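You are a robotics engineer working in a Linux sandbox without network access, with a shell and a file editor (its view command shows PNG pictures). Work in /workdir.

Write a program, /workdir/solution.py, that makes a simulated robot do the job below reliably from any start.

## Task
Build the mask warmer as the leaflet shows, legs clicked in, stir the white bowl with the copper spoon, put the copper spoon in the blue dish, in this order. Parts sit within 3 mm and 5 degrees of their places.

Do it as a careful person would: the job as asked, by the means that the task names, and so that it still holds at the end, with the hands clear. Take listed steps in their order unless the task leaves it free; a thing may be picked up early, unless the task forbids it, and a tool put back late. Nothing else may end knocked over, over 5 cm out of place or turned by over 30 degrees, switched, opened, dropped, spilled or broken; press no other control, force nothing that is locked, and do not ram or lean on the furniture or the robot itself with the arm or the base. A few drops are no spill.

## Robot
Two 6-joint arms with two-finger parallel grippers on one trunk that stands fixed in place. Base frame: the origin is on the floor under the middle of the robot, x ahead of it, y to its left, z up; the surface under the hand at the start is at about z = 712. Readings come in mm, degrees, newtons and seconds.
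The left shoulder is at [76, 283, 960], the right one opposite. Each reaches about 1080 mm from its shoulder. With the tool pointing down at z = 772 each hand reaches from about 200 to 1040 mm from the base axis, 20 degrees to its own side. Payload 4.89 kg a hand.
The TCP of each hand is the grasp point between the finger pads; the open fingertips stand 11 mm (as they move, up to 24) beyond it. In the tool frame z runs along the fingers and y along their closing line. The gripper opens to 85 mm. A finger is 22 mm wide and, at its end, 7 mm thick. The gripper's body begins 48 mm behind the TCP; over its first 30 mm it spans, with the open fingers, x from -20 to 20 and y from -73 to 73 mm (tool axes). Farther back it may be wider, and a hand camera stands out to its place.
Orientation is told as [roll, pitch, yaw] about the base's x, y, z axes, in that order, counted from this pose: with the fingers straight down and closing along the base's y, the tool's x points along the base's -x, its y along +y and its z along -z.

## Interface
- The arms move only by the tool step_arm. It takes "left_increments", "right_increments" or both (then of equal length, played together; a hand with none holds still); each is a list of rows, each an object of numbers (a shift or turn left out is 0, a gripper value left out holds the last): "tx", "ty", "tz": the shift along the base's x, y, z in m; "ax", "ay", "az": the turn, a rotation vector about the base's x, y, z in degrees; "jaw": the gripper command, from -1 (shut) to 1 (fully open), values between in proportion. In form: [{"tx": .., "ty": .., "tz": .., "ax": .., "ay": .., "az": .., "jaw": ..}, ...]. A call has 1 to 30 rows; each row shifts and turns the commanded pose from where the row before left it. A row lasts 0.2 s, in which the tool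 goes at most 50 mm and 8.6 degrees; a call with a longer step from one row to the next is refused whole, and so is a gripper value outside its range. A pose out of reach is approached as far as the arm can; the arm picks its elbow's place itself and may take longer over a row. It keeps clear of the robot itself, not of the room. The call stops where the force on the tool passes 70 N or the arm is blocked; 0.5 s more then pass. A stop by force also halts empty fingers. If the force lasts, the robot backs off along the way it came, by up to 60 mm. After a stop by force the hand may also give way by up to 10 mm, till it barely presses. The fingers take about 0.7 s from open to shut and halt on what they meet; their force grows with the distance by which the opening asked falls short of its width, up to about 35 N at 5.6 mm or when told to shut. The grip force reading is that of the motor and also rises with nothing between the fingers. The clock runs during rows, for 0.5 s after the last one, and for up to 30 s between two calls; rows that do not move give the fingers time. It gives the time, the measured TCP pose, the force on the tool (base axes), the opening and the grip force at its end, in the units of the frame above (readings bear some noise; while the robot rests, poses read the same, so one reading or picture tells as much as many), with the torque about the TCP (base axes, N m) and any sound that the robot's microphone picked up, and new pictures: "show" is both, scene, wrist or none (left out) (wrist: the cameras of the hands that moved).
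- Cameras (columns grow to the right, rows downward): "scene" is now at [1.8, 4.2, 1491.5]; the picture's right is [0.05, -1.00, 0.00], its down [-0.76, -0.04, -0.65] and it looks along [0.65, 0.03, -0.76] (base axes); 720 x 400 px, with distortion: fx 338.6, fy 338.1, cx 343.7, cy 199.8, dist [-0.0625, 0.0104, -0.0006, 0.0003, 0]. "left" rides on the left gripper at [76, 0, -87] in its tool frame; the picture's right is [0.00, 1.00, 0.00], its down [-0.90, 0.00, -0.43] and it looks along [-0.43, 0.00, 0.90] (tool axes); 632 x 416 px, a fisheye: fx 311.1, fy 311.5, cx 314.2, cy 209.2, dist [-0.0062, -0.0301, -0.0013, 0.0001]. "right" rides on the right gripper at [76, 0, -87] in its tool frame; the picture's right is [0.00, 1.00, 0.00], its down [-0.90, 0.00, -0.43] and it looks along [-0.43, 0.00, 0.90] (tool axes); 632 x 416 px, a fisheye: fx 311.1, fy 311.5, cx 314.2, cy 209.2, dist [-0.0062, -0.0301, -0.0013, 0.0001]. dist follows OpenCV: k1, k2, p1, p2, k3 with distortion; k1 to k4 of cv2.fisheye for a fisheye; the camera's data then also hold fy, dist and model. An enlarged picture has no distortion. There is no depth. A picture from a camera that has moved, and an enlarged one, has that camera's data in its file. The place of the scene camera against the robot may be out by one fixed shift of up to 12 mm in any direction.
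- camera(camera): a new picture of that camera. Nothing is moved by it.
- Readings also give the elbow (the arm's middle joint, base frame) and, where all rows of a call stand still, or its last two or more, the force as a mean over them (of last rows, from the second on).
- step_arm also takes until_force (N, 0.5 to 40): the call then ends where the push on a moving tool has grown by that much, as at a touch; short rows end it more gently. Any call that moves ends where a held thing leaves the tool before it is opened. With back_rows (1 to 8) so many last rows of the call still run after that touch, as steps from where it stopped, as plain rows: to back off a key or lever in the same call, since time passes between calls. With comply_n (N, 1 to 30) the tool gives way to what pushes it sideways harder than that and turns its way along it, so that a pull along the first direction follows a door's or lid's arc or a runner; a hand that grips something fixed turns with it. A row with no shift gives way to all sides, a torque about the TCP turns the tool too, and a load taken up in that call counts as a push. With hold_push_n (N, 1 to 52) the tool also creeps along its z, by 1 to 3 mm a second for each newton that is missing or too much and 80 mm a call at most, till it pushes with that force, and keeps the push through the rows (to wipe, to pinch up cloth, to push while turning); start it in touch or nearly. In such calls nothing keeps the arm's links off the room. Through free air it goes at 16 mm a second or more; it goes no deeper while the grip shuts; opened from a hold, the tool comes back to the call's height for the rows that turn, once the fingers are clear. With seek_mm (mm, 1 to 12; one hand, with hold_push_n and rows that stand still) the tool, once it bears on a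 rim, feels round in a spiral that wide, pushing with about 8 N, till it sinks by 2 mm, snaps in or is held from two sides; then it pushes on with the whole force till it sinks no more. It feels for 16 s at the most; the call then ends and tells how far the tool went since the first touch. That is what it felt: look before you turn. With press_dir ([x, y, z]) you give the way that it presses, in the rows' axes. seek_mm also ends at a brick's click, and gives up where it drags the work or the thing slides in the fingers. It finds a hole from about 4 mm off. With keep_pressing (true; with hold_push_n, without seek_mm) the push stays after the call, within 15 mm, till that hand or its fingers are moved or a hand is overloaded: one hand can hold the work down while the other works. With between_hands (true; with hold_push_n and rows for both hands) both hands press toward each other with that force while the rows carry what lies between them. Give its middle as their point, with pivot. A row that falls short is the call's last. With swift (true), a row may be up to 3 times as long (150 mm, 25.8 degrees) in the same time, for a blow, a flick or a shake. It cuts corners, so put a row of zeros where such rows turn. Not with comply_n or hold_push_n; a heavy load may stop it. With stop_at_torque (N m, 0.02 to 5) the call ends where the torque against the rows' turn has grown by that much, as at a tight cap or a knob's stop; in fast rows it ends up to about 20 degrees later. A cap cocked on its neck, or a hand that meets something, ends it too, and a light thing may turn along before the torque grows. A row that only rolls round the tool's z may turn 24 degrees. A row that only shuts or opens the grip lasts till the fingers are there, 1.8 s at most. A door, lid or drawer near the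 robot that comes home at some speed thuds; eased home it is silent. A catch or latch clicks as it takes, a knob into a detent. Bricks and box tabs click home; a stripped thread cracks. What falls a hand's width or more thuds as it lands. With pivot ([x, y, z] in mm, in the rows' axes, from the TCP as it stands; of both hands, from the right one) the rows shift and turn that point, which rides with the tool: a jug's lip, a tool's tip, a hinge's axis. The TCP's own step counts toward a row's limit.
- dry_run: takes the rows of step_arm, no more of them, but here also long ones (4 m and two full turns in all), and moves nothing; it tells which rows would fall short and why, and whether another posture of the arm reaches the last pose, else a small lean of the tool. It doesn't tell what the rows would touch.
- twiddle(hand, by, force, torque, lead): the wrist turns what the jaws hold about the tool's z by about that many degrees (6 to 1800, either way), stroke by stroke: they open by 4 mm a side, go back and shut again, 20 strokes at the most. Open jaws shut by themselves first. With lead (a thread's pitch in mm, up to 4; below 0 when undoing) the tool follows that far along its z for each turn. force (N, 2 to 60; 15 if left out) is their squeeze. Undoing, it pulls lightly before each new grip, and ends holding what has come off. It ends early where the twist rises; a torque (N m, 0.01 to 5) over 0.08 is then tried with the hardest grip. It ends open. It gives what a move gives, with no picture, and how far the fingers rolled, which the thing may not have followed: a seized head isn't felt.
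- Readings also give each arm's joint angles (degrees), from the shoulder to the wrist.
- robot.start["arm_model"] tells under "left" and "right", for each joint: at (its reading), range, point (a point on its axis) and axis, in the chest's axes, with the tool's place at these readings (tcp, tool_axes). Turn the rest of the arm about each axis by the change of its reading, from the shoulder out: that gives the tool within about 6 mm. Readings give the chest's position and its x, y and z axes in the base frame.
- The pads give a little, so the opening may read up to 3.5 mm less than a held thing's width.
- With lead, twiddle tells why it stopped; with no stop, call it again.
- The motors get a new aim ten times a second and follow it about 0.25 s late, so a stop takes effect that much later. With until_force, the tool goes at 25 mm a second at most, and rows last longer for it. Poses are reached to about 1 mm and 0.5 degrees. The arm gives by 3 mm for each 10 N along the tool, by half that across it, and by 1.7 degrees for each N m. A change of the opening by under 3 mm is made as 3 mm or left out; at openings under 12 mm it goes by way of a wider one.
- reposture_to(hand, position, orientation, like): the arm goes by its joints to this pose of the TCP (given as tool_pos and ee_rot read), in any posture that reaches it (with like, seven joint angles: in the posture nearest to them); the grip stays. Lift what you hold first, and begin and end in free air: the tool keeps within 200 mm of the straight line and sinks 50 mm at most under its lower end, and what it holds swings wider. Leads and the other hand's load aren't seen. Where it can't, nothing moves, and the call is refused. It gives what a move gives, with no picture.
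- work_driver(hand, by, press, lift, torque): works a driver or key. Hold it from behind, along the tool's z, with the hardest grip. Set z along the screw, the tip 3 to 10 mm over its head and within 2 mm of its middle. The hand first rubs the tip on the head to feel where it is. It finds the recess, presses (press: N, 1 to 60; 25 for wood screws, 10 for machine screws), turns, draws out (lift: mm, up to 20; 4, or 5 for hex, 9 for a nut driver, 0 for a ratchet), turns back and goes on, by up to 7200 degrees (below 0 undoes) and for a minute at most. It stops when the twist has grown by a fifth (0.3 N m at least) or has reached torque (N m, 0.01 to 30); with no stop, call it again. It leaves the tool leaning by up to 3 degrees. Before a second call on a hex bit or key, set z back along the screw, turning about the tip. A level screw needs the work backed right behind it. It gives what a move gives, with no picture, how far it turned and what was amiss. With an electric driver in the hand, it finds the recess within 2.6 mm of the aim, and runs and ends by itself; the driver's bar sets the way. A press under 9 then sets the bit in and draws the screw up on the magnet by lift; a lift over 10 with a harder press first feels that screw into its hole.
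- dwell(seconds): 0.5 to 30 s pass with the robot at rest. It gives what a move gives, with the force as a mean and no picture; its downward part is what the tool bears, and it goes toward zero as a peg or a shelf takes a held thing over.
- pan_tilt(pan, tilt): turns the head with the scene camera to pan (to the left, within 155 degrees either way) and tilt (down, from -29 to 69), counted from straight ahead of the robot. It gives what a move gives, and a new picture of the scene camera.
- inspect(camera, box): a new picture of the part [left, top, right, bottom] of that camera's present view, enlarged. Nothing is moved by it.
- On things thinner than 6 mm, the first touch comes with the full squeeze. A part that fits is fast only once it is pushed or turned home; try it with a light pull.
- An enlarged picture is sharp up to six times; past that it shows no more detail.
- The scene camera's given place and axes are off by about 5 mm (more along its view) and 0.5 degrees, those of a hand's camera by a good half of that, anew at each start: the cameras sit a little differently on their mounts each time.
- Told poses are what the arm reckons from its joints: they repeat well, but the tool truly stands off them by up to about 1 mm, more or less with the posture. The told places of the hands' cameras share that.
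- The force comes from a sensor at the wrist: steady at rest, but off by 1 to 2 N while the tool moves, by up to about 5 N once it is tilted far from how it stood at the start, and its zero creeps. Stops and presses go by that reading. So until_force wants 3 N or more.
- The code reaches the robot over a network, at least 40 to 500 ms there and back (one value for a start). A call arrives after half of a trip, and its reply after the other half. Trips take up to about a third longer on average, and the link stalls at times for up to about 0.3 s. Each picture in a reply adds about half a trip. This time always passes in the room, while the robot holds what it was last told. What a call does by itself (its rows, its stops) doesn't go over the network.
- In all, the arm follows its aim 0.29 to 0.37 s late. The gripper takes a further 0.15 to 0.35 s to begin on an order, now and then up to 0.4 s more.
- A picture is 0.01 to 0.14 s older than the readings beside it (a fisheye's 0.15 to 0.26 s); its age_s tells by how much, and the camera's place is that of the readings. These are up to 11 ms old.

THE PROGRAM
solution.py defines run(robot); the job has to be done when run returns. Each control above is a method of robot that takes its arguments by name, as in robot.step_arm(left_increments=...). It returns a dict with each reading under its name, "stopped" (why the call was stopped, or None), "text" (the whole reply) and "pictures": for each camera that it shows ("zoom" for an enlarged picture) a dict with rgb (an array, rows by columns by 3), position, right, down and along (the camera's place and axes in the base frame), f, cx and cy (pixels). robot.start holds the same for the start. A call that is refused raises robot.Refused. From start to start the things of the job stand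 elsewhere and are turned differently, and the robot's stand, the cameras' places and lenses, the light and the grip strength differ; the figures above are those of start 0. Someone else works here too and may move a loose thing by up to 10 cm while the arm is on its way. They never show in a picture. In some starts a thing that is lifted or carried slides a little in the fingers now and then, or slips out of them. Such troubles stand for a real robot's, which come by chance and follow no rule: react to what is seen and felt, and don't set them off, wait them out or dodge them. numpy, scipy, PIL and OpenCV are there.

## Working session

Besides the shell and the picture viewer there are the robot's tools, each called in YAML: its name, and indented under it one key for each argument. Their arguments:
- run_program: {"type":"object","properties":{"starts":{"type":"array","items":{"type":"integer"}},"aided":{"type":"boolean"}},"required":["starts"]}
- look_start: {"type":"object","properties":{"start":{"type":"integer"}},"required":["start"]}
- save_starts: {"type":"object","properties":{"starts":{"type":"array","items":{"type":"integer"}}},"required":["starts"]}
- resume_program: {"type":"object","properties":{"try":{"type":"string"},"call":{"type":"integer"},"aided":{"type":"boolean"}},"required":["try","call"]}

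Start 0 reads:
time_s: 0.0
left_tool_pos: [567.1, 345.9, 1113.4]
left_ee_rot: [-0.1, 0.0, 0.0]
left_ft_force: [0.0, 0.0, 0.0]
left_torque: [0.0, 0.0, 0.0]
left_grip_width: 85.2
left_grip_force: 0.0
left_joint angles: [-6.8, 0.5, 0.0, 93.8, 94.3, 89.9, -6.8]
left_elbow: [64.9, 414.1, 1384.8]
right_tool_pos: [684.7, -239.4, 1034.0]
right_ee_rot: [0.0, 0.0, 0.2]
right_ft_force: [0.0, 0.0, 0.0]
right_torque: [0.0, 0.0, 0.0]
right_grip_width: 85.2
right_grip_force: 0.1
right_joint angles: [4.2, 21.1, 0.0, 80.8, 101.8, 90.0, 4.1]
right_elbow: [212.2, -401.8, 1356.9]
chest position: [-0.1, -0.1, 959.9]
chest axes: [[1.0, 0.0004, 0.0], [-0.0004, 1.0, 0.0], [0.0, 0.0, 1.0]]
head pan, tilt: [2.8, 49.1]
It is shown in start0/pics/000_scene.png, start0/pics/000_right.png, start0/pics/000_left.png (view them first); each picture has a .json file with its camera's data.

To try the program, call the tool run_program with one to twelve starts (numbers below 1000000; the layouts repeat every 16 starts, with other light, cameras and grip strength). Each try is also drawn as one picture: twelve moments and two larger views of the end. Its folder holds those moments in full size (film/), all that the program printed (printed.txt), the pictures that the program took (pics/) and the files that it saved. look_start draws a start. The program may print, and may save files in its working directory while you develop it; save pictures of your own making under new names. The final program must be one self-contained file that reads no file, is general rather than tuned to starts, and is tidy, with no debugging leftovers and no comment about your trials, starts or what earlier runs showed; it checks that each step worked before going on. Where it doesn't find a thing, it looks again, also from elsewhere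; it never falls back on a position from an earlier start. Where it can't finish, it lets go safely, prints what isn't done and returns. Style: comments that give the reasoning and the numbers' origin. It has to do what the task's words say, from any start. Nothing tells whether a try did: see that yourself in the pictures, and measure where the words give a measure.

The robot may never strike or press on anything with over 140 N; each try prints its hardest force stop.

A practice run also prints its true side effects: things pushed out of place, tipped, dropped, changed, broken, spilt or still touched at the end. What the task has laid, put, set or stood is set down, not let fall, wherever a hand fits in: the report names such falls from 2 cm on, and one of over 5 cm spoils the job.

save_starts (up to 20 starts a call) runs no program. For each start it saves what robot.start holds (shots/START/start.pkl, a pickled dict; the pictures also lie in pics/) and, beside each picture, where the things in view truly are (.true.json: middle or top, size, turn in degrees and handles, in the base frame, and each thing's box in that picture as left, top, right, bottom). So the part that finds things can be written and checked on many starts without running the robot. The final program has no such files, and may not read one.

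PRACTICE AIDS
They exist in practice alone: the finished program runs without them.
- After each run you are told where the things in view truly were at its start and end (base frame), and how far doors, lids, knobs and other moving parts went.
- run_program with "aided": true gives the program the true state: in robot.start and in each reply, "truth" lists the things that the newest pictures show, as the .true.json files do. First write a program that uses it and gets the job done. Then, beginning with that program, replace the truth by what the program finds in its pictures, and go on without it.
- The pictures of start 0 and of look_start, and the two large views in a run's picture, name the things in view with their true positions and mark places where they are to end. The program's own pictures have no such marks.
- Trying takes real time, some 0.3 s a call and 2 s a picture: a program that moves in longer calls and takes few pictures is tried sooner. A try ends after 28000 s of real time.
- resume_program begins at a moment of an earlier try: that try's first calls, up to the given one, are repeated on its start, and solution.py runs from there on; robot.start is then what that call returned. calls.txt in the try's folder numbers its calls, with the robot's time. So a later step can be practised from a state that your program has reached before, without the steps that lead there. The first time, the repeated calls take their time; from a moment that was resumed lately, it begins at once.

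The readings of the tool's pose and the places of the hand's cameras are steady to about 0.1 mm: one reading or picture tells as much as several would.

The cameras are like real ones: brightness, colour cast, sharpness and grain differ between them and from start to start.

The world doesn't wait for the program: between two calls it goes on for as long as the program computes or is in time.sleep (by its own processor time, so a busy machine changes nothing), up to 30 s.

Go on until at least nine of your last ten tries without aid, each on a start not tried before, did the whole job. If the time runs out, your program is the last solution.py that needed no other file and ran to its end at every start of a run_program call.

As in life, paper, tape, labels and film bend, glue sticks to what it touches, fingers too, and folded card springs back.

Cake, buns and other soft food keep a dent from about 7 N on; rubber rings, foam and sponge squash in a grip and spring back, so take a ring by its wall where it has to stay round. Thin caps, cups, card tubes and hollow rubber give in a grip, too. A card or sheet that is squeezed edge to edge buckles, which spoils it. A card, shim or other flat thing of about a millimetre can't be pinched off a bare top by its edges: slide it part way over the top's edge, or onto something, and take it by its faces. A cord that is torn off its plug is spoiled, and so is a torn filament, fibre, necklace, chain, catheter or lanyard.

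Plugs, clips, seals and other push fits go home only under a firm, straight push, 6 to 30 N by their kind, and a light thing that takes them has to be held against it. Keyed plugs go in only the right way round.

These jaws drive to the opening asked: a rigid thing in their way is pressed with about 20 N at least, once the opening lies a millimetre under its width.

```bash
cd /workdir; ls -laR . | head -50; for f in start0/pics/*.json; do echo $f; cat $f; echo; done; nproc; free -g; python3 -c "import cv2, numpy, scipy, sys; print(cv2.__version__, numpy.__version__, scipy.__version__, sys.version)"
```

```text
.:
total 16
drwxr-xr-x  4 agent agent 4096 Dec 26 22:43 .
drwxr-xr-x 22 root  root  4096 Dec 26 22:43 ..
drwxr-xr-x  2 agent agent 4096 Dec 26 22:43 pics
drwxr-xr-x  3 agent agent 4096 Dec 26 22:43 start0

./pics:
total 8
drwxr-xr-x 2 agent agent 4096 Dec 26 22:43 .
drwxr-xr-x 4 agent agent 4096 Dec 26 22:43 ..

./start0:
total 12
drwxr-xr-x 3 agent agent 4096 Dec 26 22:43 .
drwxr-xr-x 4 agent agent 4096 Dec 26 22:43 ..
drwxr-xr-x 2 agent agent 4096 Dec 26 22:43 pics

./start0/pics:
total 1172
drwxr-xr-x 2 agent agent   4096 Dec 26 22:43 .
drwxr-xr-x 3 agent agent   4096 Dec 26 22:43 ..
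-rw-r--r-- 1 agent agent    270 Jan  1  1970 000_left.json
-rw-r--r-- 1 agent agent 354231 Jan  1  1970 000_left.png
-rw-r--r-- 1 agent agent    269 Jan  1  1970 000_right.json
-rw-r--r-- 1 agent agent 397155 Jan  1  1970 000_right.png
-rw-r--r-- 1 agent agent    271 Jan  1  1970 000_scene.json
-rw-r--r-- 1 agent agent 422120 Jan  1  1970 000_scene.png
start0/pics/000_left.json
{"position": [491.1, 346.2, 1201.0], "right": [-0.0006, 1.0, -0.0012], "down": [0.9022, 0.001, 0.4312], "along": [0.4312, -0.0008, -0.9022], "f": 311.1, "cx": 314.2, "cy": 209.2, "fy": 311.5, "dist": [-0.0062, -0.0301, -0.0013, 0.0001], "model": "fisheye", "age_s": 0.2}
start0/pics/000_right.json
{"position": [607.8, -239.9, 1121.7], "right": [-0.0024, 1.0, -0.0], "down": [0.9028, 0.0021, 0.4302], "along": [0.4302, 0.001, -0.9028], "f": 311.1, "cx": 314.2, "cy": 209.2, "fy": 311.5, "dist": [-0.0062, -0.0301, -0.0013, 0.0001], "model": "fisheye", "age_s": 0.203}
start0/pics/000_scene.json
{"position": [1.8, 4.2, 1491.5], "right": [0.0488, -0.9988, 0.0], "down": [-0.7555, -0.0369, -0.6541], "along": [0.6534, 0.0319, -0.7564], "f": 338.6, "cx": 343.7, "cy": 199.8, "fy": 338.1, "dist": [-0.0625, 0.0104, -0.0006, 0.0003, 0], "model": "radial", "age_s": 0.047}
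2
               total        used        free      shared  buff/cache   available
Mem:               3           0           3           0           0           3
Swap:              0           0           0
4.12.0 2.3.5 1.16.1 3.13.15 (main, Aug  5 2026, 12:25:43) [GCC 15.3.0]
```

View /workdir/start0/pics/000_scene.png

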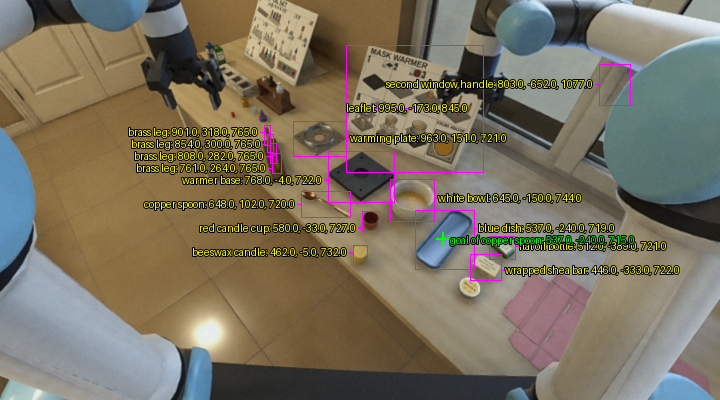

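View /workdir/start0/pics/000_right.png

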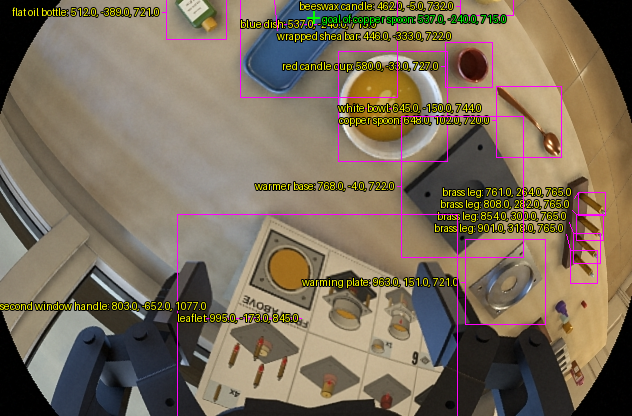

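View /workdir/start0/pics/000_left.png

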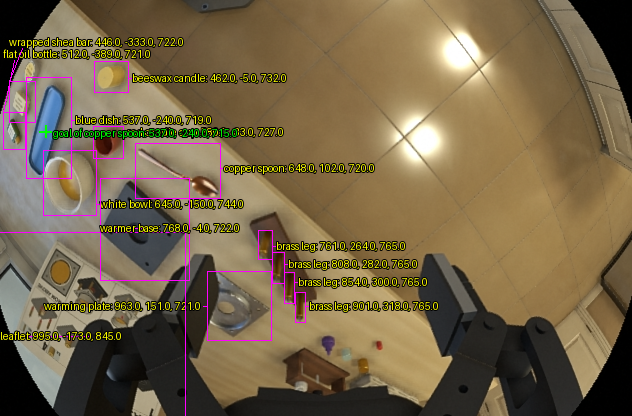

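save_starts:
  starts: [0,1,2,3,4,5,6,7,8,9,10,11,12,13,14,15]

```text
shots/0: start.pkl, pics/000_scene.true.json, pics/000_right.true.json, pics/000_left.true.json
shots/1: start.pkl, pics/000_scene.true.json, pics/000_right.true.json, pics/000_left.true.json
shots/2: start.pkl, pics/000_scene.true.json, pics/000_right.true.json, pics/000_left.true.json
shots/3: start.pkl, pics/000_scene.true.json, pics/000_right.true.json, pics/000_left.true.json
shots/4: start.pkl, pics/000_scene.true.json, pics/000_right.true.json, pics/000_left.true.json
shots/5: start.pkl, pics/000_scene.true.json, pics/000_right.true.json, pics/000_left.true.json
shots/6: start.pkl, pics/000_scene.true.json, pics/000_right.true.json, pics/000_left.true.json
shots/7: start.pkl, pics/000_scene.true.json, pics/000_right.true.json, pics/000_left.true.json
shots/8: start.pkl, pics/000_scene.true.json, pics/000_right.true.json, pics/000_left.true.json
shots/9: start.pkl, pics/000_scene.true.json, pics/000_right.true.json, pics/000_left.true.json
shots/10: start.pkl, pics/000_scene.true.json, pics/000_right.true.json, pics/000_left.true.json
shots/11: start.pkl, pics/000_scene.true.json, pics/000_right.true.json, pics/000_left.true.json
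shots/12: start.pkl, pics/000_scene.true.json, pics/000_right.true.json, pics/000_left.true.json
shots/13: start.pkl, pics/000_scene.true.json, pics/000_right.true.json, pics/000_left.true.json
shots/14: start.pkl, pics/000_scene.true.json, pics/000_right.true.json, pics/000_left.true.json
shots/15: start.pkl, pics/000_scene.true.json, pics/000_right.true.json, pics/000_left.true.json
```

```bash
cd /workdir; ls -R shots | head -30; cat shots/0/pics/*scene*.true.json 2>/dev/null || find shots/0
```

```text
shots:
0
1
10
11
12
13
14
15
2
3
4
5
6
7
8
9

shots/0:
pics
start.pkl

shots/0/pics:
000_left.json
000_left.png
000_left.true.json
000_right.json
000_right.png
000_right.true.json
000_scene.json
{"time_s": 0.0, "things": [{"name": "red candle cup", "centre": [580.0, -33.0, 727.0], "size": [48.0, 48.0, 30.0], "yaw": 127.0, "tilt": 0, "foot_top_z": [712.0, 742.0], "box": [362, 211, 379, 231]}, {"name": "beeswax candle", "centre": [462.0, -5.0, 732.0], "size": [38.0, 37.0, 40.0], "yaw": 83.0, "tilt": 0, "foot_top_z": [712.0, 752.0], "box": [353, 245, 367, 265]}, {"name": "warming plate", "centre": [963.0, 151.0, 721.0], "size": [140.0, 140.0, 18.0], "yaw": 45.0, "tilt": 0, "foot_top_z": [712.0, 730.0], "box": [293, 121, 346, 156]}, {"name": "white bowl", "centre": [645.0, -150.0, 744.0], "size": [122.0, 122.0, 64.0], "yaw": -42.0, "tilt": 0, "foot_top_z": [712.0, 776.0], "box": [390, 179, 434, 221]}, {"name": "brass leg", "centre": [901.0, 318.0, 765.0], "size": [14.0, 14.0, 89.0], "yaw": -69.0, "tilt": 0, "foot_top_z": [721.0, 810.0], "box": [264, 125, 270, 145]}, {"name": "brass leg", "centre": [854.0, 300.0, 765.0], "size": [14.0, 14.0, 89.0], "yaw": -69.0, "tilt": 0, "foot_top_z": [721.0, 810.0], "box": [267, 134, 273, 152]}, {"name": "brass leg", "centre": [808.0,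 282.0, 765.0], "size": [14.0, 14.0, 89.0], "yaw": -69.0, "tilt": 0, "foot_top_z": [721.0, 810.0], "box": [270, 143, 276, 163]}, {"name": "brass leg", "centre": [761.0, 264.0, 765.0], "size": [14.0, 14.0, 89.0], "yaw": -69.0, "tilt": 0, "foot_top_z": [721.0, 810.0], "box": [272, 153, 281, 173]}, {"name": "copper spoon", "centre": [648.0, 102.0, 720.0], "size": [175.0, 33.0, 16.0], "yaw": 61.0, "tilt": 0, "foot_top_z": [712.0, 728.0], "box": [301, 191, 350, 217]}, {"name": "blue dish", "top": [537.0, -240.0, 715.0], "size": [200.0, 62.0], "yaw": -39.0}, {"name": "blue dish", "centre": [537.0, -240.0, 719.0], "size": [215.0, 75.0, 14.0], "yaw": -39.0, "tilt": 0, "foot_top_z": [712.0, 726.0], "box": [415, 210, 474, 269]}, {"name": "flat oil bottle", "centre": [512.0, -389.0, 721.0], "size": [36.0, 70.0, 18.0], "yaw": -55.0, "tilt": 0, "foot_top_z": [712.0, 730.0], "box": [489, 236, 515, 259]}, {"name": "leaflet", "centre": [995.0, -173.0, 845.0], "size": [420.0, 193.0, 265.0], "yaw": -120.0, "tilt": 0, "foot_top_z": [712.0, 977.0], "box": [346, 45, 483, 172]}, {"name": "warmer base", "centre": [768.0, -4.0, 722.0], "size": [150.0, 150.0, 20.0], "yaw": -135.0, "tilt": 0, "foot_top_z": [712.0, 732.0], "box": [328, 151, 394, 202]}, {"name": "wrapped shea bar", "centre": [446.0, -333.0, 722.0], "size": [62.0, 40.0, 20.0], "yaw": -127.0, "tilt": 0, "foot_top_z": [712.0, 732.0], "box": [470, 254, 501, 280]}, {"name": "second window handle", "centre": [803.0, -652.0, 1077.0], "handles": [[797.0, -647.0, 1038.0]], "moves": "turns", "axis": [-0.71, 0.71, 0.0], "pivot": [827.0, -676.0, 1118.0], "now": 0.0, "shut_open": [0.0, 90.0], "box": [599, 64, 630, 105]}]}
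```

```bash
cd /workdir; cat > /tmp/m.py <<'E'
import json,pickle,numpy as np,cv2
for s in range(16):
    d=pickle.load(open(f'shots/{s}/start.pkl','rb'))
    if s==0:
        print(d.keys()); print(d['text']); print(d['arm_model']); print({k:(v if k!='rgb' else v.shape) for k,v in d['pictures']['scene'].items()})
    th={}
    for c in ['scene','left','right']:
        for t in json.load(open(f'shots/{s}/pics/000_{c}.true.json'))['things']:
            if 'size' in t and 'centre' in t: th[(t['name'],tuple(t['centre']))]=t
    print('---',s,d['left_tool_pos'],d['right_tool_pos'],d['head pan, tilt'],d['chest position'])
    for k,t in sorted(th.items()): print('   ',t['name'],t['centre'],t['size'],t['yaw'],t['tilt'],t['foot_top_z'])
E
python3 /tmp/m.py
```

```text
dict_keys(['stopped', 'text', 'time_s', 'left_tool_pos', 'left_ee_rot', 'left_ft_force', 'left_torque', 'left_grip_width', 'left_grip_force', 'left_joint angles', 'left_elbow', 'right_tool_pos', 'right_ee_rot', 'right_ft_force', 'right_torque', 'right_grip_width', 'right_grip_force', 'right_joint angles', 'right_elbow', 'chest position', 'chest axes', 'head pan, tilt', 'pictures', 'arm_model'])
time_s: 0.0
left_tool_pos: [567.1, 345.9, 1113.4]
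left_ee_rot: [-0.1, 0.0, 0.0]
left_ft_force: [0.0, 0.0, 0.0]
left_torque: [0.0, 0.0, 0.0]
left_grip_width: 85.2
left_grip_force: 0.0
left_joint angles: [-6.8, 0.5, 0.0, 93.8, 94.3, 89.9, -6.8]
left_elbow: [64.9, 414.1, 1384.8]
right_tool_pos: [684.7, -239.4, 1034.0]
right_ee_rot: [0.0, 0.0, 0.2]
right_ft_force: [0.0, 0.0, 0.0]
right_torque: [0.0, 0.0, 0.0]
right_grip_width: 85.2
right_grip_force: 0.1
right_joint angles: [4.2, 21.1, 0.0, 80.8, 101.8, 90.0, 4.1]
right_elbow: [212.2, -401.8, 1356.9]
chest position: [-0.1, -0.1, 959.9]
chest axes: [[1.0, 0.0004, 0.0], [-0.0004, 1.0, 0.0], [0.0, 0.0, 1.0]]
head pan, tilt: [2.8, 49.1]
{'left': {'at': [-6.85, 0.52, 0.0, 93.79, 94.33, 89.92, -6.83], 'range': [[-170.0, 170.0], [-95.0, 112.0], [0.0, 0.0], [2.0, 164.0], [-66.0, 273.0], [-170.0, 170.0], [-175.0, 175.0]], 'point': [[60.0, 420.0, 0.0], [76.5, 283.0, 0.0], [76.5, 283.0, 0.0], [64.7, 413.5, 425.0], [452.8, 460.1, 395.5], [467.9, 334.0, 395.5], [567.3, 345.8, 295.5]], 'axis': [[0.0, 0.0, -1.0], [-0.1192, 0.9929, 0.0], [0.0, 0.0, 0.0], [-0.1192, 0.9929, 0.0], [0.1192, -0.9929, 0.0], [0.9929, 0.1192, 0.0002], [-0.0003, 0.0013, 1.0]], 'slides': [False, False, False, False, False, False, False], 'tcp': [567.3, 345.6, 153.4], 'tool_axes': [[-1.0, -0.0003, -0.0003], [-0.0003, 1.0, -0.0013], [0.0003, -0.0013, -1.0]]}, 'right': {'at': [4.23, 21.06, 0.0, 80.82, 101.84, 90.01, 4.1], 'range': [[-170.0, 170.0], [-95.0, 112.0], [0.0, 0.0], [2.0, 164.0], [-66.0, 273.0], [-170.0, 170.0], [-175.0, 175.0]], 'point': [[60.0, -420.0, 0.0], [49.8, -282.4, 0.0], [49.8, -282.4, 0.0], [211.8, -401.8, 396.6], [594.3, -373.5, 315.9], [585.0, -246.8, 315.9], [684.6, -239.5, 215.9]], 'axis': [[0.0, 0.0, 1.0], [-0.0738, 0.9973, 0.0], [0.0, 0.0, 0.0], [-0.0738, 0.9973, 0.0], [0.0738, -0.9973, 0.0],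 [-0.9973, -0.0738, 0.0007], [-0.0007, -0.0003, -1.0]], 'slides': [False, False, False, False, False, False, False], 'tcp': [684.5, -239.5, 73.8], 'tool_axes': [[-1.0, -0.0023, 0.0007], [-0.0023, 1.0, -0.0003], [-0.0007, -0.0003, -1.0]]}}
{'position': array([   1.8,    4.2, 1491.5]), 'right': array([ 0.0488, -0.9988,  0.    ]), 'down': array([-0.7555, -0.0369, -0.6541]), 'along': array([ 0.6534,  0.0319, -0.7564]), 'f': 338.6, 'cx': 343.7, 'cy': 199.8, 'fy': 338.1, 'dist': array([-0.0625,  0.0104, -0.0006,  0.0003,  0.    ]), 'model': 'radial', 'age_s': 0.047, 'rgb': (400, 720, 3)}
--- 0 [567.1, 345.9, 1113.4] [684.7, -239.4, 1034.0] [2.8, 49.1] [-0.1, -0.1, 959.9]
    beeswax candle [462.0, -5.0, 732.0] [38.0, 37.0, 40.0] 83.0 0 [712.0, 752.0]
    blue dish [537.0, -240.0, 719.0] [215.0, 75.0, 14.0] -39.0 0 [712.0, 726.0]
    brass leg [761.0, 264.0, 765.0] [14.0, 14.0, 89.0] -69.0 0 [721.0, 810.0]
    brass leg [808.0, 282.0, 765.0] [14.0, 14.0, 89.0] -69.0 0 [721.0, 810.0]
    brass leg [854.0, 300.0, 765.0] [14.0, 14.0, 89.0] -69.0 0 [721.0, 810.0]
    brass leg [901.0, 318.0, 765.0] [14.0, 14.0, 89.0] -69.0 0 [721.0, 810.0]
    copper spoon [648.0, 102.0, 720.0] [175.0, 33.0, 16.0] 61.0 0 [712.0, 728.0]
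    flat oil bottle [512.0, -389.0, 721.0] [36.0, 70.0, 18.0] -55.0 0 [712.0, 730.0]
    leaflet [995.0, -173.0, 845.0] [420.0, 193.0, 265.0] -120.0 0 [712.0, 977.0]
    red candle cup [580.0, -33.0, 727.0] [48.0, 48.0, 30.0] 127.0 0 [712.0, 742.0]
    warmer base [768.0, -4.0, 722.0] [150.0, 150.0, 20.0] -135.0 0 [712.0, 732.0]
    warming plate [963.0, 151.0, 721.0] [140.0, 140.0, 18.0] 45.0 0 [712.0, 730.0]
    white bowl [645.0, -150.0, 744.0] [122.0, 122.0, 64.0] -42.0 0 [712.0, 776.0]
    wrapped shea bar [446.0, -333.0, 722.0] [62.0, 40.0, 20.0] -127.0 0 [712.0, 732.0]
--- 1 [700.0, 380.3, 1013.3] [647.4, -119.4, 1026.6] [2.2, 47.5] [-0.1, 0.1, 960.1]
    beeswax candle [658.0, 188.0, 732.0] [38.0, 37.0, 40.0] -63.0 0 [712.0, 752.0]
    blue dish [555.0, -188.0, 719.0] [215.0, 75.0, 14.0] -41.0 0 [712.0, 726.0]
    brass leg [810.0, 297.0, 765.0] [14.0, 14.0, 89.0] -47.0 0 [721.0, 810.0]
    brass leg [847.0, 331.0, 765.0] [14.0, 14.0, 89.0] -47.0 0 [721.0, 810.0]
    brass leg [883.0, 366.0, 765.0] [14.0, 14.0, 89.0] -47.0 0 [721.0, 810.0]
    brass leg [920.0, 400.0, 765.0] [14.0, 14.0, 89.0] -47.0 0 [721.0, 810.0]
    copper spoon [737.0, 166.0, 720.0] [175.0, 33.0, 16.0] 45.0 0 [712.0, 728.0]
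    honey tin [418.0, -241.0, 722.0] [51.0, 51.0, 20.0] -135.0 0 [712.0, 732.0]
    leaflet [961.0, -188.0, 845.0] [420.0, 193.0, 265.0] -140.0 0 [712.0, 977.0]
    leg block [865.0, 348.0, 722.0] [200.0, 50.0, 20.0] -137.0 0 [712.0, 732.0]
    red candle cup [525.0, 36.0, 727.0] [48.0, 48.0, 30.0] 102.0 0 [712.0, 742.0]
    warmer base [803.0, 31.0, 722.0] [150.0, 150.0, 20.0] -135.0 0 [712.0, 732.0]
    warming plate [999.0, 140.0, 721.0] [140.0, 140.0, 18.0] 133.0 0 [712.0, 730.0]
    white bowl [614.0, -35.0, 744.0] [122.0, 122.0, 64.0] -48.0 0 [712.0, 776.0]
    wrapped shea bar [482.0, -298.0, 722.0] [62.0, 40.0, 20.0] -127.0 0 [712.0, 732.0]
--- 2 [674.8, 229.2, 1021.8] [674.5, -383.9, 1081.3] [-11.9, 54.1] [0.0, -0.0, 960.3]
    beeswax candle [384.0, -167.0, 732.0] [38.0, 37.0, 40.0] -36.0 0 [712.0, 752.0]
    brass leg [644.0, 92.0, 765.0] [14.0, 14.0, 89.0] -61.0 0 [721.0, 810.0]
    brass leg [687.0, 116.0, 765.0] [14.0, 14.0, 89.0] -61.0 0 [721.0, 810.0]
    brass leg [731.0, 140.0, 765.0] [14.0, 14.0, 89.0] -61.0 0 [721.0, 810.0]
    brass leg [775.0, 164.0, 765.0] [14.0, 14.0, 89.0] -61.0 0 [721.0, 810.0]
    copper spoon [533.0, 0.0, 720.0] [175.0, 33.0, 16.0] 87.0 0 [712.0, 728.0]
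    leaflet [766.0, -386.0, 845.0] [420.0, 193.0, 265.0] -142.0 0 [712.0, 977.0]
    leg block [709.0, 128.0, 722.0] [200.0, 50.0, 20.0] -151.0 0 [712.0, 732.0]
    purple nozzle [959.0, 272.0, 736.0] [30.0, 29.0, 48.0] -45.0 0 [712.0, 760.0]
    red candle cup [446.0, -98.0, 727.0] [48.0, 48.0, 30.0] 139.0 0 [712.0, 742.0]
    warming plate [898.0, 80.0, 721.0] [140.0, 140.0, 18.0] 164.0 0 [712.0, 730.0]
    white bowl [536.0, -250.0, 744.0] [122.0, 122.0, 64.0] -60.0 0 [712.0, 776.0]
    white spray top [1037.0, 208.0, 776.0] [28.0, 27.0, 105.0] -45.0 0 [724.0, 828.0]
--- 3 [596.6, 269.5, 1104.9] [599.0, -272.7, 1080.1] [-0.2, 49.0] [0.1, -0.1, 959.9]
    beeswax candle [599.0, 66.0, 732.0] [38.0, 37.0, 40.0] -105.0 0 [712.0, 752.0]
    blue dish [539.0, -254.0, 719.0] [215.0, 75.0, 14.0] -34.0 0 [712.0, 726.0]
    brass leg [784.0, 188.0, 765.0] [14.0, 14.0, 89.0] -46.0 0 [721.0, 810.0]
    brass leg [820.0, 223.0, 765.0] [14.0, 14.0, 89.0] -46.0 0 [721.0, 810.0]
    brass leg [856.0, 257.0, 765.0] [14.0, 14.0, 89.0] -46.0 0 [721.0, 810.0]
    brass leg [892.0, 292.0, 765.0] [14.0, 14.0, 89.0] -46.0 0 [721.0, 810.0]
    copper spoon [715.0, 69.0, 720.0] [175.0, 33.0, 16.0] 37.0 0 [712.0, 728.0]
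    flat oil bottle [547.0, -424.0, 721.0] [36.0, 70.0, 18.0] -55.0 0 [712.0, 730.0]
    honey tin [418.0, -312.0, 722.0] [51.0, 51.0, 20.0] -135.0 0 [712.0, 732.0]
    red candle cup [593.0, -43.0, 727.0] [48.0, 48.0, 30.0] 33.0 0 [712.0, 742.0]
    warming plate [967.0, 117.0, 721.0] [140.0, 140.0, 18.0] 62.0 0 [712.0, 730.0]
    white bowl [664.0, -142.0, 744.0] [122.0, 122.0, 64.0] 40.0 0 [712.0, 776.0]
    wrapped shea bar [482.0, -368.0, 722.0] [62.0, 40.0, 20.0] -127.0 0 [712.0, 732.0]
--- 4 [614.1, 404.6, 1076.4] [551.1, -102.5, 1027.5] [4.6, 50.1] [0.1, 0.0, 960.0]
    beeswax candle [463.0, 25.0, 732.0] [38.0, 37.0, 40.0] 66.0 0 [712.0, 752.0]
    blue dish [490.0, -185.0, 719.0] [215.0, 75.0, 14.0] -42.0 0 [712.0, 726.0]
    brass leg [759.0, 289.0, 765.0] [14.0, 14.0, 89.0] -57.0 0 [721.0, 810.0]
    brass leg [801.0, 316.0, 765.0] [14.0, 14.0, 89.0] -57.0 0 [721.0, 810.0]
    brass leg [843.0, 343.0, 765.0] [14.0, 14.0, 89.0] -57.0 0 [721.0, 810.0]
    brass leg [885.0, 370.0, 765.0] [14.0, 14.0, 89.0] -57.0 0 [721.0, 810.0]
    copper spoon [611.0, 161.0, 720.0] [175.0, 33.0, 16.0] -120.0 0 [712.0, 728.0]
    flat oil bottle [477.0, -354.0, 721.0] [36.0, 70.0, 18.0] -55.0 0 [712.0, 730.0]
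    honey tin [347.0, -241.0, 722.0] [51.0, 51.0, 20.0] -135.0 0 [712.0, 732.0]
    leg block [822.0, 329.0, 722.0] [200.0, 50.0, 20.0] -147.0 0 [712.0, 732.0]
    red candle cup [501.0, -40.0, 727.0] [48.0, 48.0, 30.0] -76.0 0 [712.0, 742.0]
    warmer base [733.0, 31.0, 722.0] [150.0, 150.0, 20.0] -135.0 0 [712.0, 732.0]
    warming plate [920.0, 146.0, 721.0] [140.0, 140.0, 18.0] -4.0 0 [712.0, 730.0]
    white bowl [621.0, -111.0, 744.0] [122.0, 122.0, 64.0] 25.0 0 [712.0, 776.0]
    wrapped shea bar [411.0, -298.0, 722.0] [62.0, 40.0, 20.0] -127.0 0 [712.0, 732.0]
--- 5 [593.7, 373.7, 1055.6] [593.4, -228.1, 1048.9] [3.6, 55.2] [-0.2, -0.1, 959.9]
    beeswax candle [502.0, 161.0, 732.0] [38.0, 37.0, 40.0] 141.0 0 [712.0, 752.0]
    blue dish [386.0, -249.0, 719.0] [215.0, 75.0, 14.0] -41.0 0 [712.0, 726.0]
    brass leg [718.0, 220.0, 765.0] [14.0, 14.0, 89.0] -25.0 0 [721.0, 810.0]
    brass leg [739.0, 265.0, 765.0] [14.0, 14.0, 89.0] -25.0 0 [721.0, 810.0]
    brass leg [760.0, 311.0, 765.0] [14.0, 14.0, 89.0] -25.0 0 [721.0, 810.0]
    brass leg [781.0, 356.0, 765.0] [14.0, 14.0, 89.0] -25.0 0 [721.0, 810.0]
    copper spoon [557.0, 87.0, 720.0] [175.0, 33.0, 16.0] 44.0 0 [712.0, 728.0]
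    flat oil bottle [371.0, -389.0, 721.0] [36.0, 70.0, 18.0] -55.0 0 [712.0, 730.0]
    leaflet [857.0, -153.0, 845.0] [420.0, 193.0, 265.0] -136.0 0 [712.0, 977.0]
    leg block [749.0, 288.0, 722.0] [200.0, 50.0, 20.0] -115.0 0 [712.0, 732.0]
    red candle cup [396.0, -48.0, 727.0] [48.0, 48.0, 30.0] 104.0 0 [712.0, 742.0]
    warmer base [626.0, -4.0, 722.0] [150.0, 150.0, 20.0] -135.0 0 [712.0, 732.0]
    warming plate [808.0, 85.0, 721.0] [140.0, 140.0, 18.0] -137.0 0 [712.0, 730.0]
    white bowl [537.0, -183.0, 744.0] [122.0, 122.0, 64.0] 62.0 0 [712.0, 776.0]
--- 6 [617.6, 227.2, 1093.4] [533.4, -172.1, 1032.6] [-3.9, 54.3] [0.1, -0.0, 960.1]
    beeswax candle [433.0, 25.0, 732.0] [38.0, 37.0, 40.0] 4.0 0 [712.0, 752.0]
    blue dish [367.0, -253.0, 719.0] [215.0, 75.0, 14.0] -43.0 0 [712.0, 726.0]
    brass leg [690.0, 170.0, 765.0] [14.0, 14.0, 89.0] -31.0 0 [721.0, 810.0]
    brass leg [715.0, 213.0, 765.0] [14.0, 14.0, 89.0] -31.0 0 [721.0, 810.0]
    brass leg [741.0, 256.0, 765.0] [14.0, 14.0, 89.0] -31.0 0 [721.0, 810.0]
    brass leg [767.0, 299.0, 765.0] [14.0, 14.0, 89.0] -31.0 0 [721.0, 810.0]
    copper spoon [578.0, 76.0, 720.0] [175.0, 33.0, 16.0] 41.0 0 [712.0, 728.0]
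    flat oil bottle [406.0, -424.0, 721.0] [36.0, 70.0, 18.0] -55.0 0 [712.0, 730.0]
    leaflet [783.0, -269.0, 845.0] [420.0, 193.0, 265.0] -129.0 0 [712.0, 977.0]
    leg block [728.0, 234.0, 722.0] [200.0, 50.0, 20.0] -121.0 0 [712.0, 732.0]
    red candle cup [394.0, -53.0, 727.0] [48.0, 48.0, 30.0] -57.0 0 [712.0, 742.0]
    warmer base [662.0, -40.0, 722.0] [150.0, 150.0, 20.0] -135.0 0 [712.0, 732.0]
    warming plate [803.0, 92.0, 721.0] [140.0, 140.0, 18.0] -146.0 0 [712.0, 730.0]
    white bowl [547.0, -179.0, 744.0] [122.0, 122.0, 64.0] 115.0 0 [712.0, 776.0]
    wrapped shea bar [340.0, -368.0, 722.0] [62.0, 40.0, 20.0] -127.0 0 [712.0, 732.0]
--- 7 [571.8, 269.3, 1110.3] [529.9, -182.3, 1114.3] [-0.3, 54.8] [-0.0, 0.0, 960.0]
    beeswax candle [483.0, 76.0, 732.0] [38.0, 37.0, 40.0] 111.0 0 [712.0, 752.0]
    blue dish [370.0, -168.0, 719.0] [215.0, 75.0, 14.0] -34.0 0 [712.0, 726.0]
    brass leg [754.0, 204.0, 765.0] [14.0, 14.0, 89.0] -35.0 0 [721.0, 810.0]
    brass leg [782.0, 245.0, 765.0] [14.0, 14.0, 89.0] -35.0 0 [721.0, 810.0]
    brass leg [811.0, 286.0, 765.0] [14.0, 14.0, 89.0] -35.0 0 [721.0, 810.0]
    brass leg [839.0, 327.0, 765.0] [14.0, 14.0, 89.0] -35.0 0 [721.0, 810.0]
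    copper spoon [631.0, 128.0, 720.0] [175.0, 33.0, 16.0] 58.0 0 [712.0, 728.0]
    leg block [797.0, 266.0, 722.0] [200.0, 50.0, 20.0] -125.0 0 [712.0, 732.0]
    red candle cup [435.0, -36.0, 727.0] [48.0, 48.0, 30.0] -125.0 0 [712.0, 742.0]
    warming plate [874.0, 86.0, 721.0] [140.0, 140.0, 18.0] 122.0 0 [712.0, 730.0]
    white bowl [595.0, -152.0, 744.0] [122.0, 122.0, 64.0] -1.0 0 [712.0, 776.0]
    wrapped shea bar [375.0, -333.0, 722.0] [62.0, 40.0, 20.0] -127.0 0 [712.0, 732.0]
--- 8 [685.9, 345.9, 1044.1] [518.6, -213.2, 1007.3] [-3.5, 48.0] [-0.1, -0.0, 959.9]
    beeswax candle [464.0, -51.0, 732.0] [38.0, 37.0, 40.0] 40.0 0 [712.0, 752.0]
    blue dish [553.0, -272.0, 719.0] [215.0, 75.0, 14.0] -52.0 0 [712.0, 726.0]
    brass leg [829.0, 179.0, 765.0] [14.0, 14.0, 89.0] -38.0 0 [721.0, 810.0]
    brass leg [860.0, 219.0, 765.0] [14.0, 14.0, 89.0] -38.0 0 [721.0, 810.0]
    brass leg [891.0, 258.0, 765.0] [14.0, 14.0, 89.0] -38.0 0 [721.0, 810.0]
    brass leg [921.0, 298.0, 765.0] [14.0, 14.0, 89.0] -38.0 0 [721.0, 810.0]
    copper spoon [627.0, 135.0, 720.0] [175.0, 33.0, 16.0] 41.0 0 [712.0, 728.0]
    flat oil bottle [512.0, -389.0, 721.0] [36.0, 70.0, 18.0] -55.0 0 [712.0, 730.0]
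    honey tin [383.0, -276.0, 722.0] [51.0, 51.0, 20.0] -135.0 0 [712.0, 732.0]
    leg block [875.0, 238.0, 722.0] [200.0, 50.0, 20.0] -128.0 0 [712.0, 732.0]
    red candle cup [549.0, -94.0, 727.0] [48.0, 48.0, 30.0] 27.0 0 [712.0, 742.0]
    warming plate [997.0, 149.0, 721.0] [140.0, 140.0, 18.0] 74.0 0 [712.0, 730.0]
    white bowl [685.0, -172.0, 744.0] [122.0, 122.0, 64.0] 158.0 0 [712.0, 776.0]
    wrapped shea bar [446.0, -333.0, 722.0] [62.0, 40.0, 20.0] -127.0 0 [712.0, 732.0]
--- 9 [595.9, 201.6, 1096.0] [531.8, -315.1, 1114.3] [-1.5, 56.3] [-0.2, 0.2, 960.0]
    beeswax candle [446.0, -68.0, 732.0] [38.0, 37.0, 40.0] -54.0 0 [712.0, 752.0]
    brass leg [670.0, 116.0, 765.0] [14.0, 14.0, 89.0] -36.0 0 [721.0, 810.0]
    brass leg [699.0, 156.0, 765.0] [14.0, 14.0, 89.0] -36.0 0 [721.0, 810.0]
    brass leg [729.0, 197.0, 765.0] [14.0, 14.0, 89.0] -36.0 0 [721.0, 810.0]
    brass leg [759.0, 237.0, 765.0] [14.0, 14.0, 89.0] -36.0 0 [721.0, 810.0]
    copper spoon [515.0, 52.0, 720.0] [175.0, 33.0, 16.0] 64.0 0 [712.0, 728.0]
    leg block [714.0, 177.0, 722.0] [200.0, 50.0, 20.0] -126.0 0 [712.0, 732.0]
    red candle cup [364.0, -101.0, 727.0] [48.0, 48.0, 30.0] 2.0 0 [712.0, 742.0]
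    warming plate [820.0, 42.0, 721.0] [140.0, 140.0, 18.0] -73.0 0 [712.0, 730.0]
    white bowl [545.0, -258.0, 744.0] [122.0, 122.0, 64.0] 34.0 0 [712.0, 776.0]
--- 10 [638.7, 144.9, 1051.7] [593.5, -268.5, 1058.6] [-7.7, 51.1] [0.0, -0.1, 960.0]
    beeswax candle [447.0, -203.0, 732.0] [38.0, 37.0, 40.0] 143.0 0 [712.0, 752.0]
    blue dish [435.0, -330.0, 719.0] [215.0, 75.0, 14.0] -41.0 0 [712.0, 726.0]
    brass leg [718.0, 97.0, 765.0] [14.0, 14.0, 89.0] -31.0 0 [721.0, 810.0]
    brass leg [744.0, 140.0, 765.0] [14.0, 14.0, 89.0] -31.0 0 [721.0, 810.0]
    brass leg [770.0, 183.0, 765.0] [14.0, 14.0, 89.0] -31.0 0 [721.0, 810.0]
    brass leg [796.0, 226.0, 765.0] [14.0, 14.0, 89.0] -31.0 0 [721.0, 810.0]
    copper spoon [589.0, -28.0, 720.0] [175.0, 33.0, 16.0] 41.0 0 [712.0, 728.0]
    leaflet [831.0, -346.0, 845.0] [420.0, 193.0, 265.0] -128.0 0 [712.0, 977.0]
    leg block [757.0, 162.0, 722.0] [200.0, 50.0, 20.0] -121.0 0 [712.0, 732.0]
    red candle cup [508.0, -147.0, 727.0] [48.0, 48.0, 30.0] -2.0 0 [712.0, 742.0]
    warmer base [697.0, -146.0, 722.0] [150.0, 150.0, 20.0] -135.0 0 [712.0, 732.0]
    warming plate [829.0, 1.0, 721.0] [140.0, 140.0, 18.0] 165.0 0 [712.0, 730.0]
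    white bowl [581.0, -288.0, 744.0] [122.0, 122.0, 64.0] 46.0 0 [712.0, 776.0]
--- 11 [513.2, 225.2, 1101.6] [624.2, -290.0, 1062.5] [-2.9, 48.8] [-0.1, -0.1, 960.2]
    beeswax candle [605.0, -158.0, 732.0] [38.0, 37.0, 40.0] 97.0 0 [712.0, 752.0]
    blue dish [488.0, -209.0, 719.0] [215.0, 75.0, 14.0] -43.0 0 [712.0, 726.0]
    brass leg [762.0, 181.0, 765.0] [14.0, 14.0, 89.0] -52.0 0 [721.0, 810.0]
    brass leg [801.0, 212.0, 765.0] [14.0, 14.0, 89.0] -52.0 0 [721.0, 810.0]
    brass leg [841.0, 242.0, 765.0] [14.0, 14.0, 89.0] -52.0 0 [721.0, 810.0]
    brass leg [881.0, 273.0, 765.0] [14.0, 14.0, 89.0] -52.0 0 [721.0, 810.0]
    copper spoon [572.0, -8.0, 720.0] [175.0, 33.0, 16.0] -143.0 0 [712.0, 728.0]
    flat oil bottle [512.0, -389.0, 721.0] [36.0, 70.0, 18.0] -55.0 0 [712.0, 730.0]
    honey tin [383.0, -276.0, 722.0] [51.0, 51.0, 20.0] -135.0 0 [712.0, 732.0]
    red candle cup [701.0, 138.0, 727.0] [48.0, 48.0, 30.0] 115.0 0 [712.0, 742.0]
    warming plate [1019.0, 162.0, 721.0] [140.0, 140.0, 18.0] -64.0 0 [712.0, 730.0]
    white bowl [717.0, -220.0, 744.0] [122.0, 122.0, 64.0] -47.0 0 [712.0, 776.0]
    wrapped shea bar [446.0, -333.0, 722.0] [62.0, 40.0, 20.0] -127.0 0 [712.0, 732.0]
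--- 12 [558.1, 367.6, 1014.1] [554.0, -85.9, 1092.2] [3.8, 49.6] [0.0, 0.0, 960.0]
    beeswax candle [586.0, -28.0, 732.0] [38.0, 37.0, 40.0] -114.0 0 [712.0, 752.0]
    blue dish [486.0, -115.0, 719.0] [215.0, 75.0, 14.0] -47.0 0 [712.0, 726.0]
    brass leg [843.0, 266.0, 765.0] [14.0, 14.0, 89.0] -27.0 0 [721.0, 810.0]
    brass leg [866.0, 310.0, 765.0] [14.0, 14.0, 89.0] -27.0 0 [721.0, 810.0]
    brass leg [889.0, 355.0, 765.0] [14.0, 14.0, 89.0] -27.0 0 [721.0, 810.0]
    brass leg [912.0, 399.0, 765.0] [14.0, 14.0, 89.0] -27.0 0 [721.0, 810.0]
    copper spoon [668.0, 204.0, 720.0] [175.0, 33.0, 16.0] -110.0 0 [712.0, 728.0]
    flat oil bottle [512.0, -318.0, 721.0] [36.0, 70.0, 18.0] -55.0 0 [712.0, 730.0]
    honey tin [383.0, -206.0, 722.0] [51.0, 51.0, 20.0] -135.0 0 [712.0, 732.0]
    leg block [878.0, 333.0, 722.0] [200.0, 50.0, 20.0] -117.0 0 [712.0, 732.0]
    red candle cup [538.0, 78.0, 727.0] [48.0, 48.0, 30.0] 156.0 0 [712.0, 742.0]
    warming plate [965.0, 187.0, 721.0] [140.0, 140.0, 18.0] -45.0 0 [712.0, 730.0]
    white bowl [685.0, -110.0, 744.0] [122.0, 122.0, 64.0] 173.0 0 [712.0, 776.0]
    wrapped shea bar [446.0, -262.0, 722.0] [62.0, 40.0, 20.0] -127.0 0 [712.0, 732.0]
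--- 13 [546.2, 253.9, 1036.8] [643.8, -266.9, 1015.3] [-9.0, 50.1] [0.0, 0.1, 959.9]
    beeswax candle [579.0, -226.0, 732.0] [38.0, 37.0, 40.0] -135.0 0 [712.0, 752.0]
    blue dish [495.0, -288.0, 719.0] [215.0, 75.0, 14.0] -52.0 0 [712.0, 726.0]
    brass leg [807.0, 152.0, 765.0] [14.0, 14.0, 89.0] -25.0 0 [721.0, 810.0]
    brass leg [828.0, 197.0, 765.0] [14.0, 14.0, 89.0] -25.0 0 [721.0, 810.0]
    brass leg [850.0, 243.0, 765.0] [14.0, 14.0, 89.0] -25.0 0 [721.0, 810.0]
    brass leg [871.0, 288.0, 765.0] [14.0, 14.0, 89.0] -25.0 0 [721.0, 810.0]
    copper spoon [684.0, 79.0, 720.0] [175.0, 33.0, 16.0] 176.0 0 [712.0, 728.0]
    flat oil bottle [512.0, -460.0, 721.0] [36.0, 70.0, 18.0] -55.0 0 [712.0, 730.0]
    honey tin [383.0, -347.0, 722.0] [51.0, 51.0, 20.0] -135.0 0 [712.0, 732.0]
    leaflet [978.0, -299.0, 845.0] [420.0, 193.0, 265.0] -140.0 0 [712.0, 977.0]
    red candle cup [586.0, -27.0, 727.0] [48.0, 48.0, 30.0] -84.0 0 [712.0, 742.0]
    warmer base [768.0, -75.0, 722.0] [150.0, 150.0, 20.0] -135.0 0 [712.0, 732.0]
    warming plate [957.0, 68.0, 721.0] [140.0, 140.0, 18.0] -103.0 0 [712.0, 730.0]
    white bowl [702.0, -264.0, 744.0] [122.0, 122.0, 64.0] -30.0 0 [712.0, 776.0]
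    wrapped shea bar [446.0, -404.0, 722.0] [62.0, 40.0, 20.0] -127.0 0 [712.0, 732.0]
--- 14 [574.7, 347.9, 1058.0] [626.6, -255.4, 1096.2] [-2.4, 48.8] [0.0, -0.0, 959.9]
    beeswax candle [457.0, -58.0, 732.0] [38.0, 37.0, 40.0] 109.0 0 [712.0, 752.0]
    blue dish [553.0, -244.0, 719.0] [215.0, 75.0, 14.0] -41.0 0 [712.0, 726.0]
    brass leg [838.0, 185.0, 765.0] [14.0, 14.0, 89.0] -22.0 0 [721.0, 810.0]
    brass leg [856.0, 232.0, 765.0] [14.0, 14.0, 89.0] -22.0 0 [721.0, 810.0]
    brass leg [875.0, 278.0, 765.0] [14.0, 14.0, 89.0] -22.0 0 [721.0, 810.0]
    brass leg [894.0, 324.0, 765.0] [14.0, 14.0, 89.0] -22.0 0 [721.0, 810.0]
    copper spoon [704.0, 61.0, 720.0] [175.0, 33.0, 16.0] 46.0 0 [712.0, 728.0]
    flat oil bottle [548.0, -424.0, 721.0] [36.0, 70.0, 18.0] -55.0 0 [712.0, 730.0]
    honey tin [418.0, -312.0, 722.0] [51.0, 51.0, 20.0] -135.0 0 [712.0, 732.0]
    leaflet [899.0, -267.0, 845.0] [420.0, 193.0, 265.0] -138.0 0 [712.0, 977.0]
    red candle cup [606.0, 62.0, 727.0] [48.0, 48.0, 30.0] 113.0 0 [712.0, 742.0]
    warming plate [994.0, 86.0, 721.0] [140.0, 140.0, 18.0] 140.0 0 [712.0, 730.0]
    white bowl [657.0, -145.0, 744.0] [122.0, 122.0, 64.0] -30.0 0 [712.0, 776.0]
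    wrapped shea bar [482.0, -368.0, 722.0] [62.0, 40.0, 20.0] -127.0 0 [712.0, 732.0]
--- 15 [675.9, 308.7, 1059.8] [681.3, -200.7, 1032.2] [-7.1, 53.4] [-0.1, -0.0, 960.0]
    beeswax candle [463.0, -78.0, 732.0] [38.0, 37.0, 40.0] 138.0 0 [712.0, 752.0]
    blue dish [421.0, -207.0, 719.0] [215.0, 75.0, 14.0] -54.0 0 [712.0, 726.0]
    brass leg [747.0, 169.0, 765.0] [14.0, 14.0, 89.0] -38.0 0 [721.0, 810.0]
    brass leg [778.0, 208.0, 765.0] [14.0, 14.0, 89.0] -38.0 0 [721.0, 810.0]
    brass leg [808.0, 248.0, 765.0] [14.0, 14.0, 89.0] -38.0 0 [721.0, 810.0]
    brass leg [839.0, 287.0, 765.0] [14.0, 14.0, 89.0] -38.0 0 [721.0, 810.0]
    copper spoon [597.0, 102.0, 720.0] [175.0, 33.0, 16.0] -132.0 0 [712.0, 728.0]
    flat oil bottle [441.0, -389.0, 721.0] [36.0, 70.0, 18.0] -55.0 0 [712.0, 730.0]
    leaflet [877.0, -260.0, 845.0] [420.0, 193.0, 265.0] -128.0 0 [712.0, 977.0]
    leg block [793.0, 228.0, 722.0] [200.0, 50.0, 20.0] -128.0 0 [712.0, 732.0]
    red candle cup [489.0, 11.0, 727.0] [48.0, 48.0, 30.0] -105.0 0 [712.0, 742.0]
    warmer base [697.0, -4.0, 722.0] [150.0, 150.0, 20.0] -135.0 0 [712.0, 732.0]
    warming plate [902.0, 134.0, 721.0] [140.0, 140.0, 18.0] -153.0 0 [712.0, 730.0]
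    white bowl [596.0, -160.0, 744.0] [122.0, 122.0, 64.0] -44.0 0 [712.0, 776.0]
```

```bash
cd /workdir; cat > /tmp/m.py <<'E'
import cv2,numpy as np
ims=[cv2.imread(f'shots/{s}/pics/000_scene.png') for s in range(16)]
for k in range(2):
    a=ims[8*k:8*k+8]
    cv2.imwrite(f'/tmp/mont{k}.png',np.vstack([np.hstack(a[2*i:2*i+2]) for i in range(4)]))
E
python3 /tmp/m.py
cat > solution.py <<'E'
import numpy as np, cv2
def run(robot):
    r=robot.start
    R=np.array(r['right_tool_pos']); L=np.array(r['left_tool_pos'])
    n=8
    d=(np.array([450,-520,1100])-R)/n/1000
    e=(np.array([500,560,1150])-L)/n/1000
    r=robot.step_arm(right_increments=[dict(tx=d[0],ty=d[1],tz=d[2])]*n,left_increments=[dict(tx=e[0],ty=e[1],tz=e[2])]*n,show='scene')
    print(r['text'])
    r=robot.inspect(camera='scene',box=[340,35,490,180])
    print(r['text'], {k:(v if k!='rgb' else v.shape) for k,v in r['pictures']['zoom'].items()})
    for b in ([345,40,420,110],[410,45,485,115],[345,100,420,170],[405,105,480,175],[250,110,350,190],[320,140,420,220],[290,180,390,270],[380,170,490,275]):
        r=robot.inspect(camera='scene',box=b)
        print(r['text'], {k:(v if k!='rgb' else v.shape) for k,v in r['pictures']['zoom'].items()})
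E
```

```text
(no output)
```

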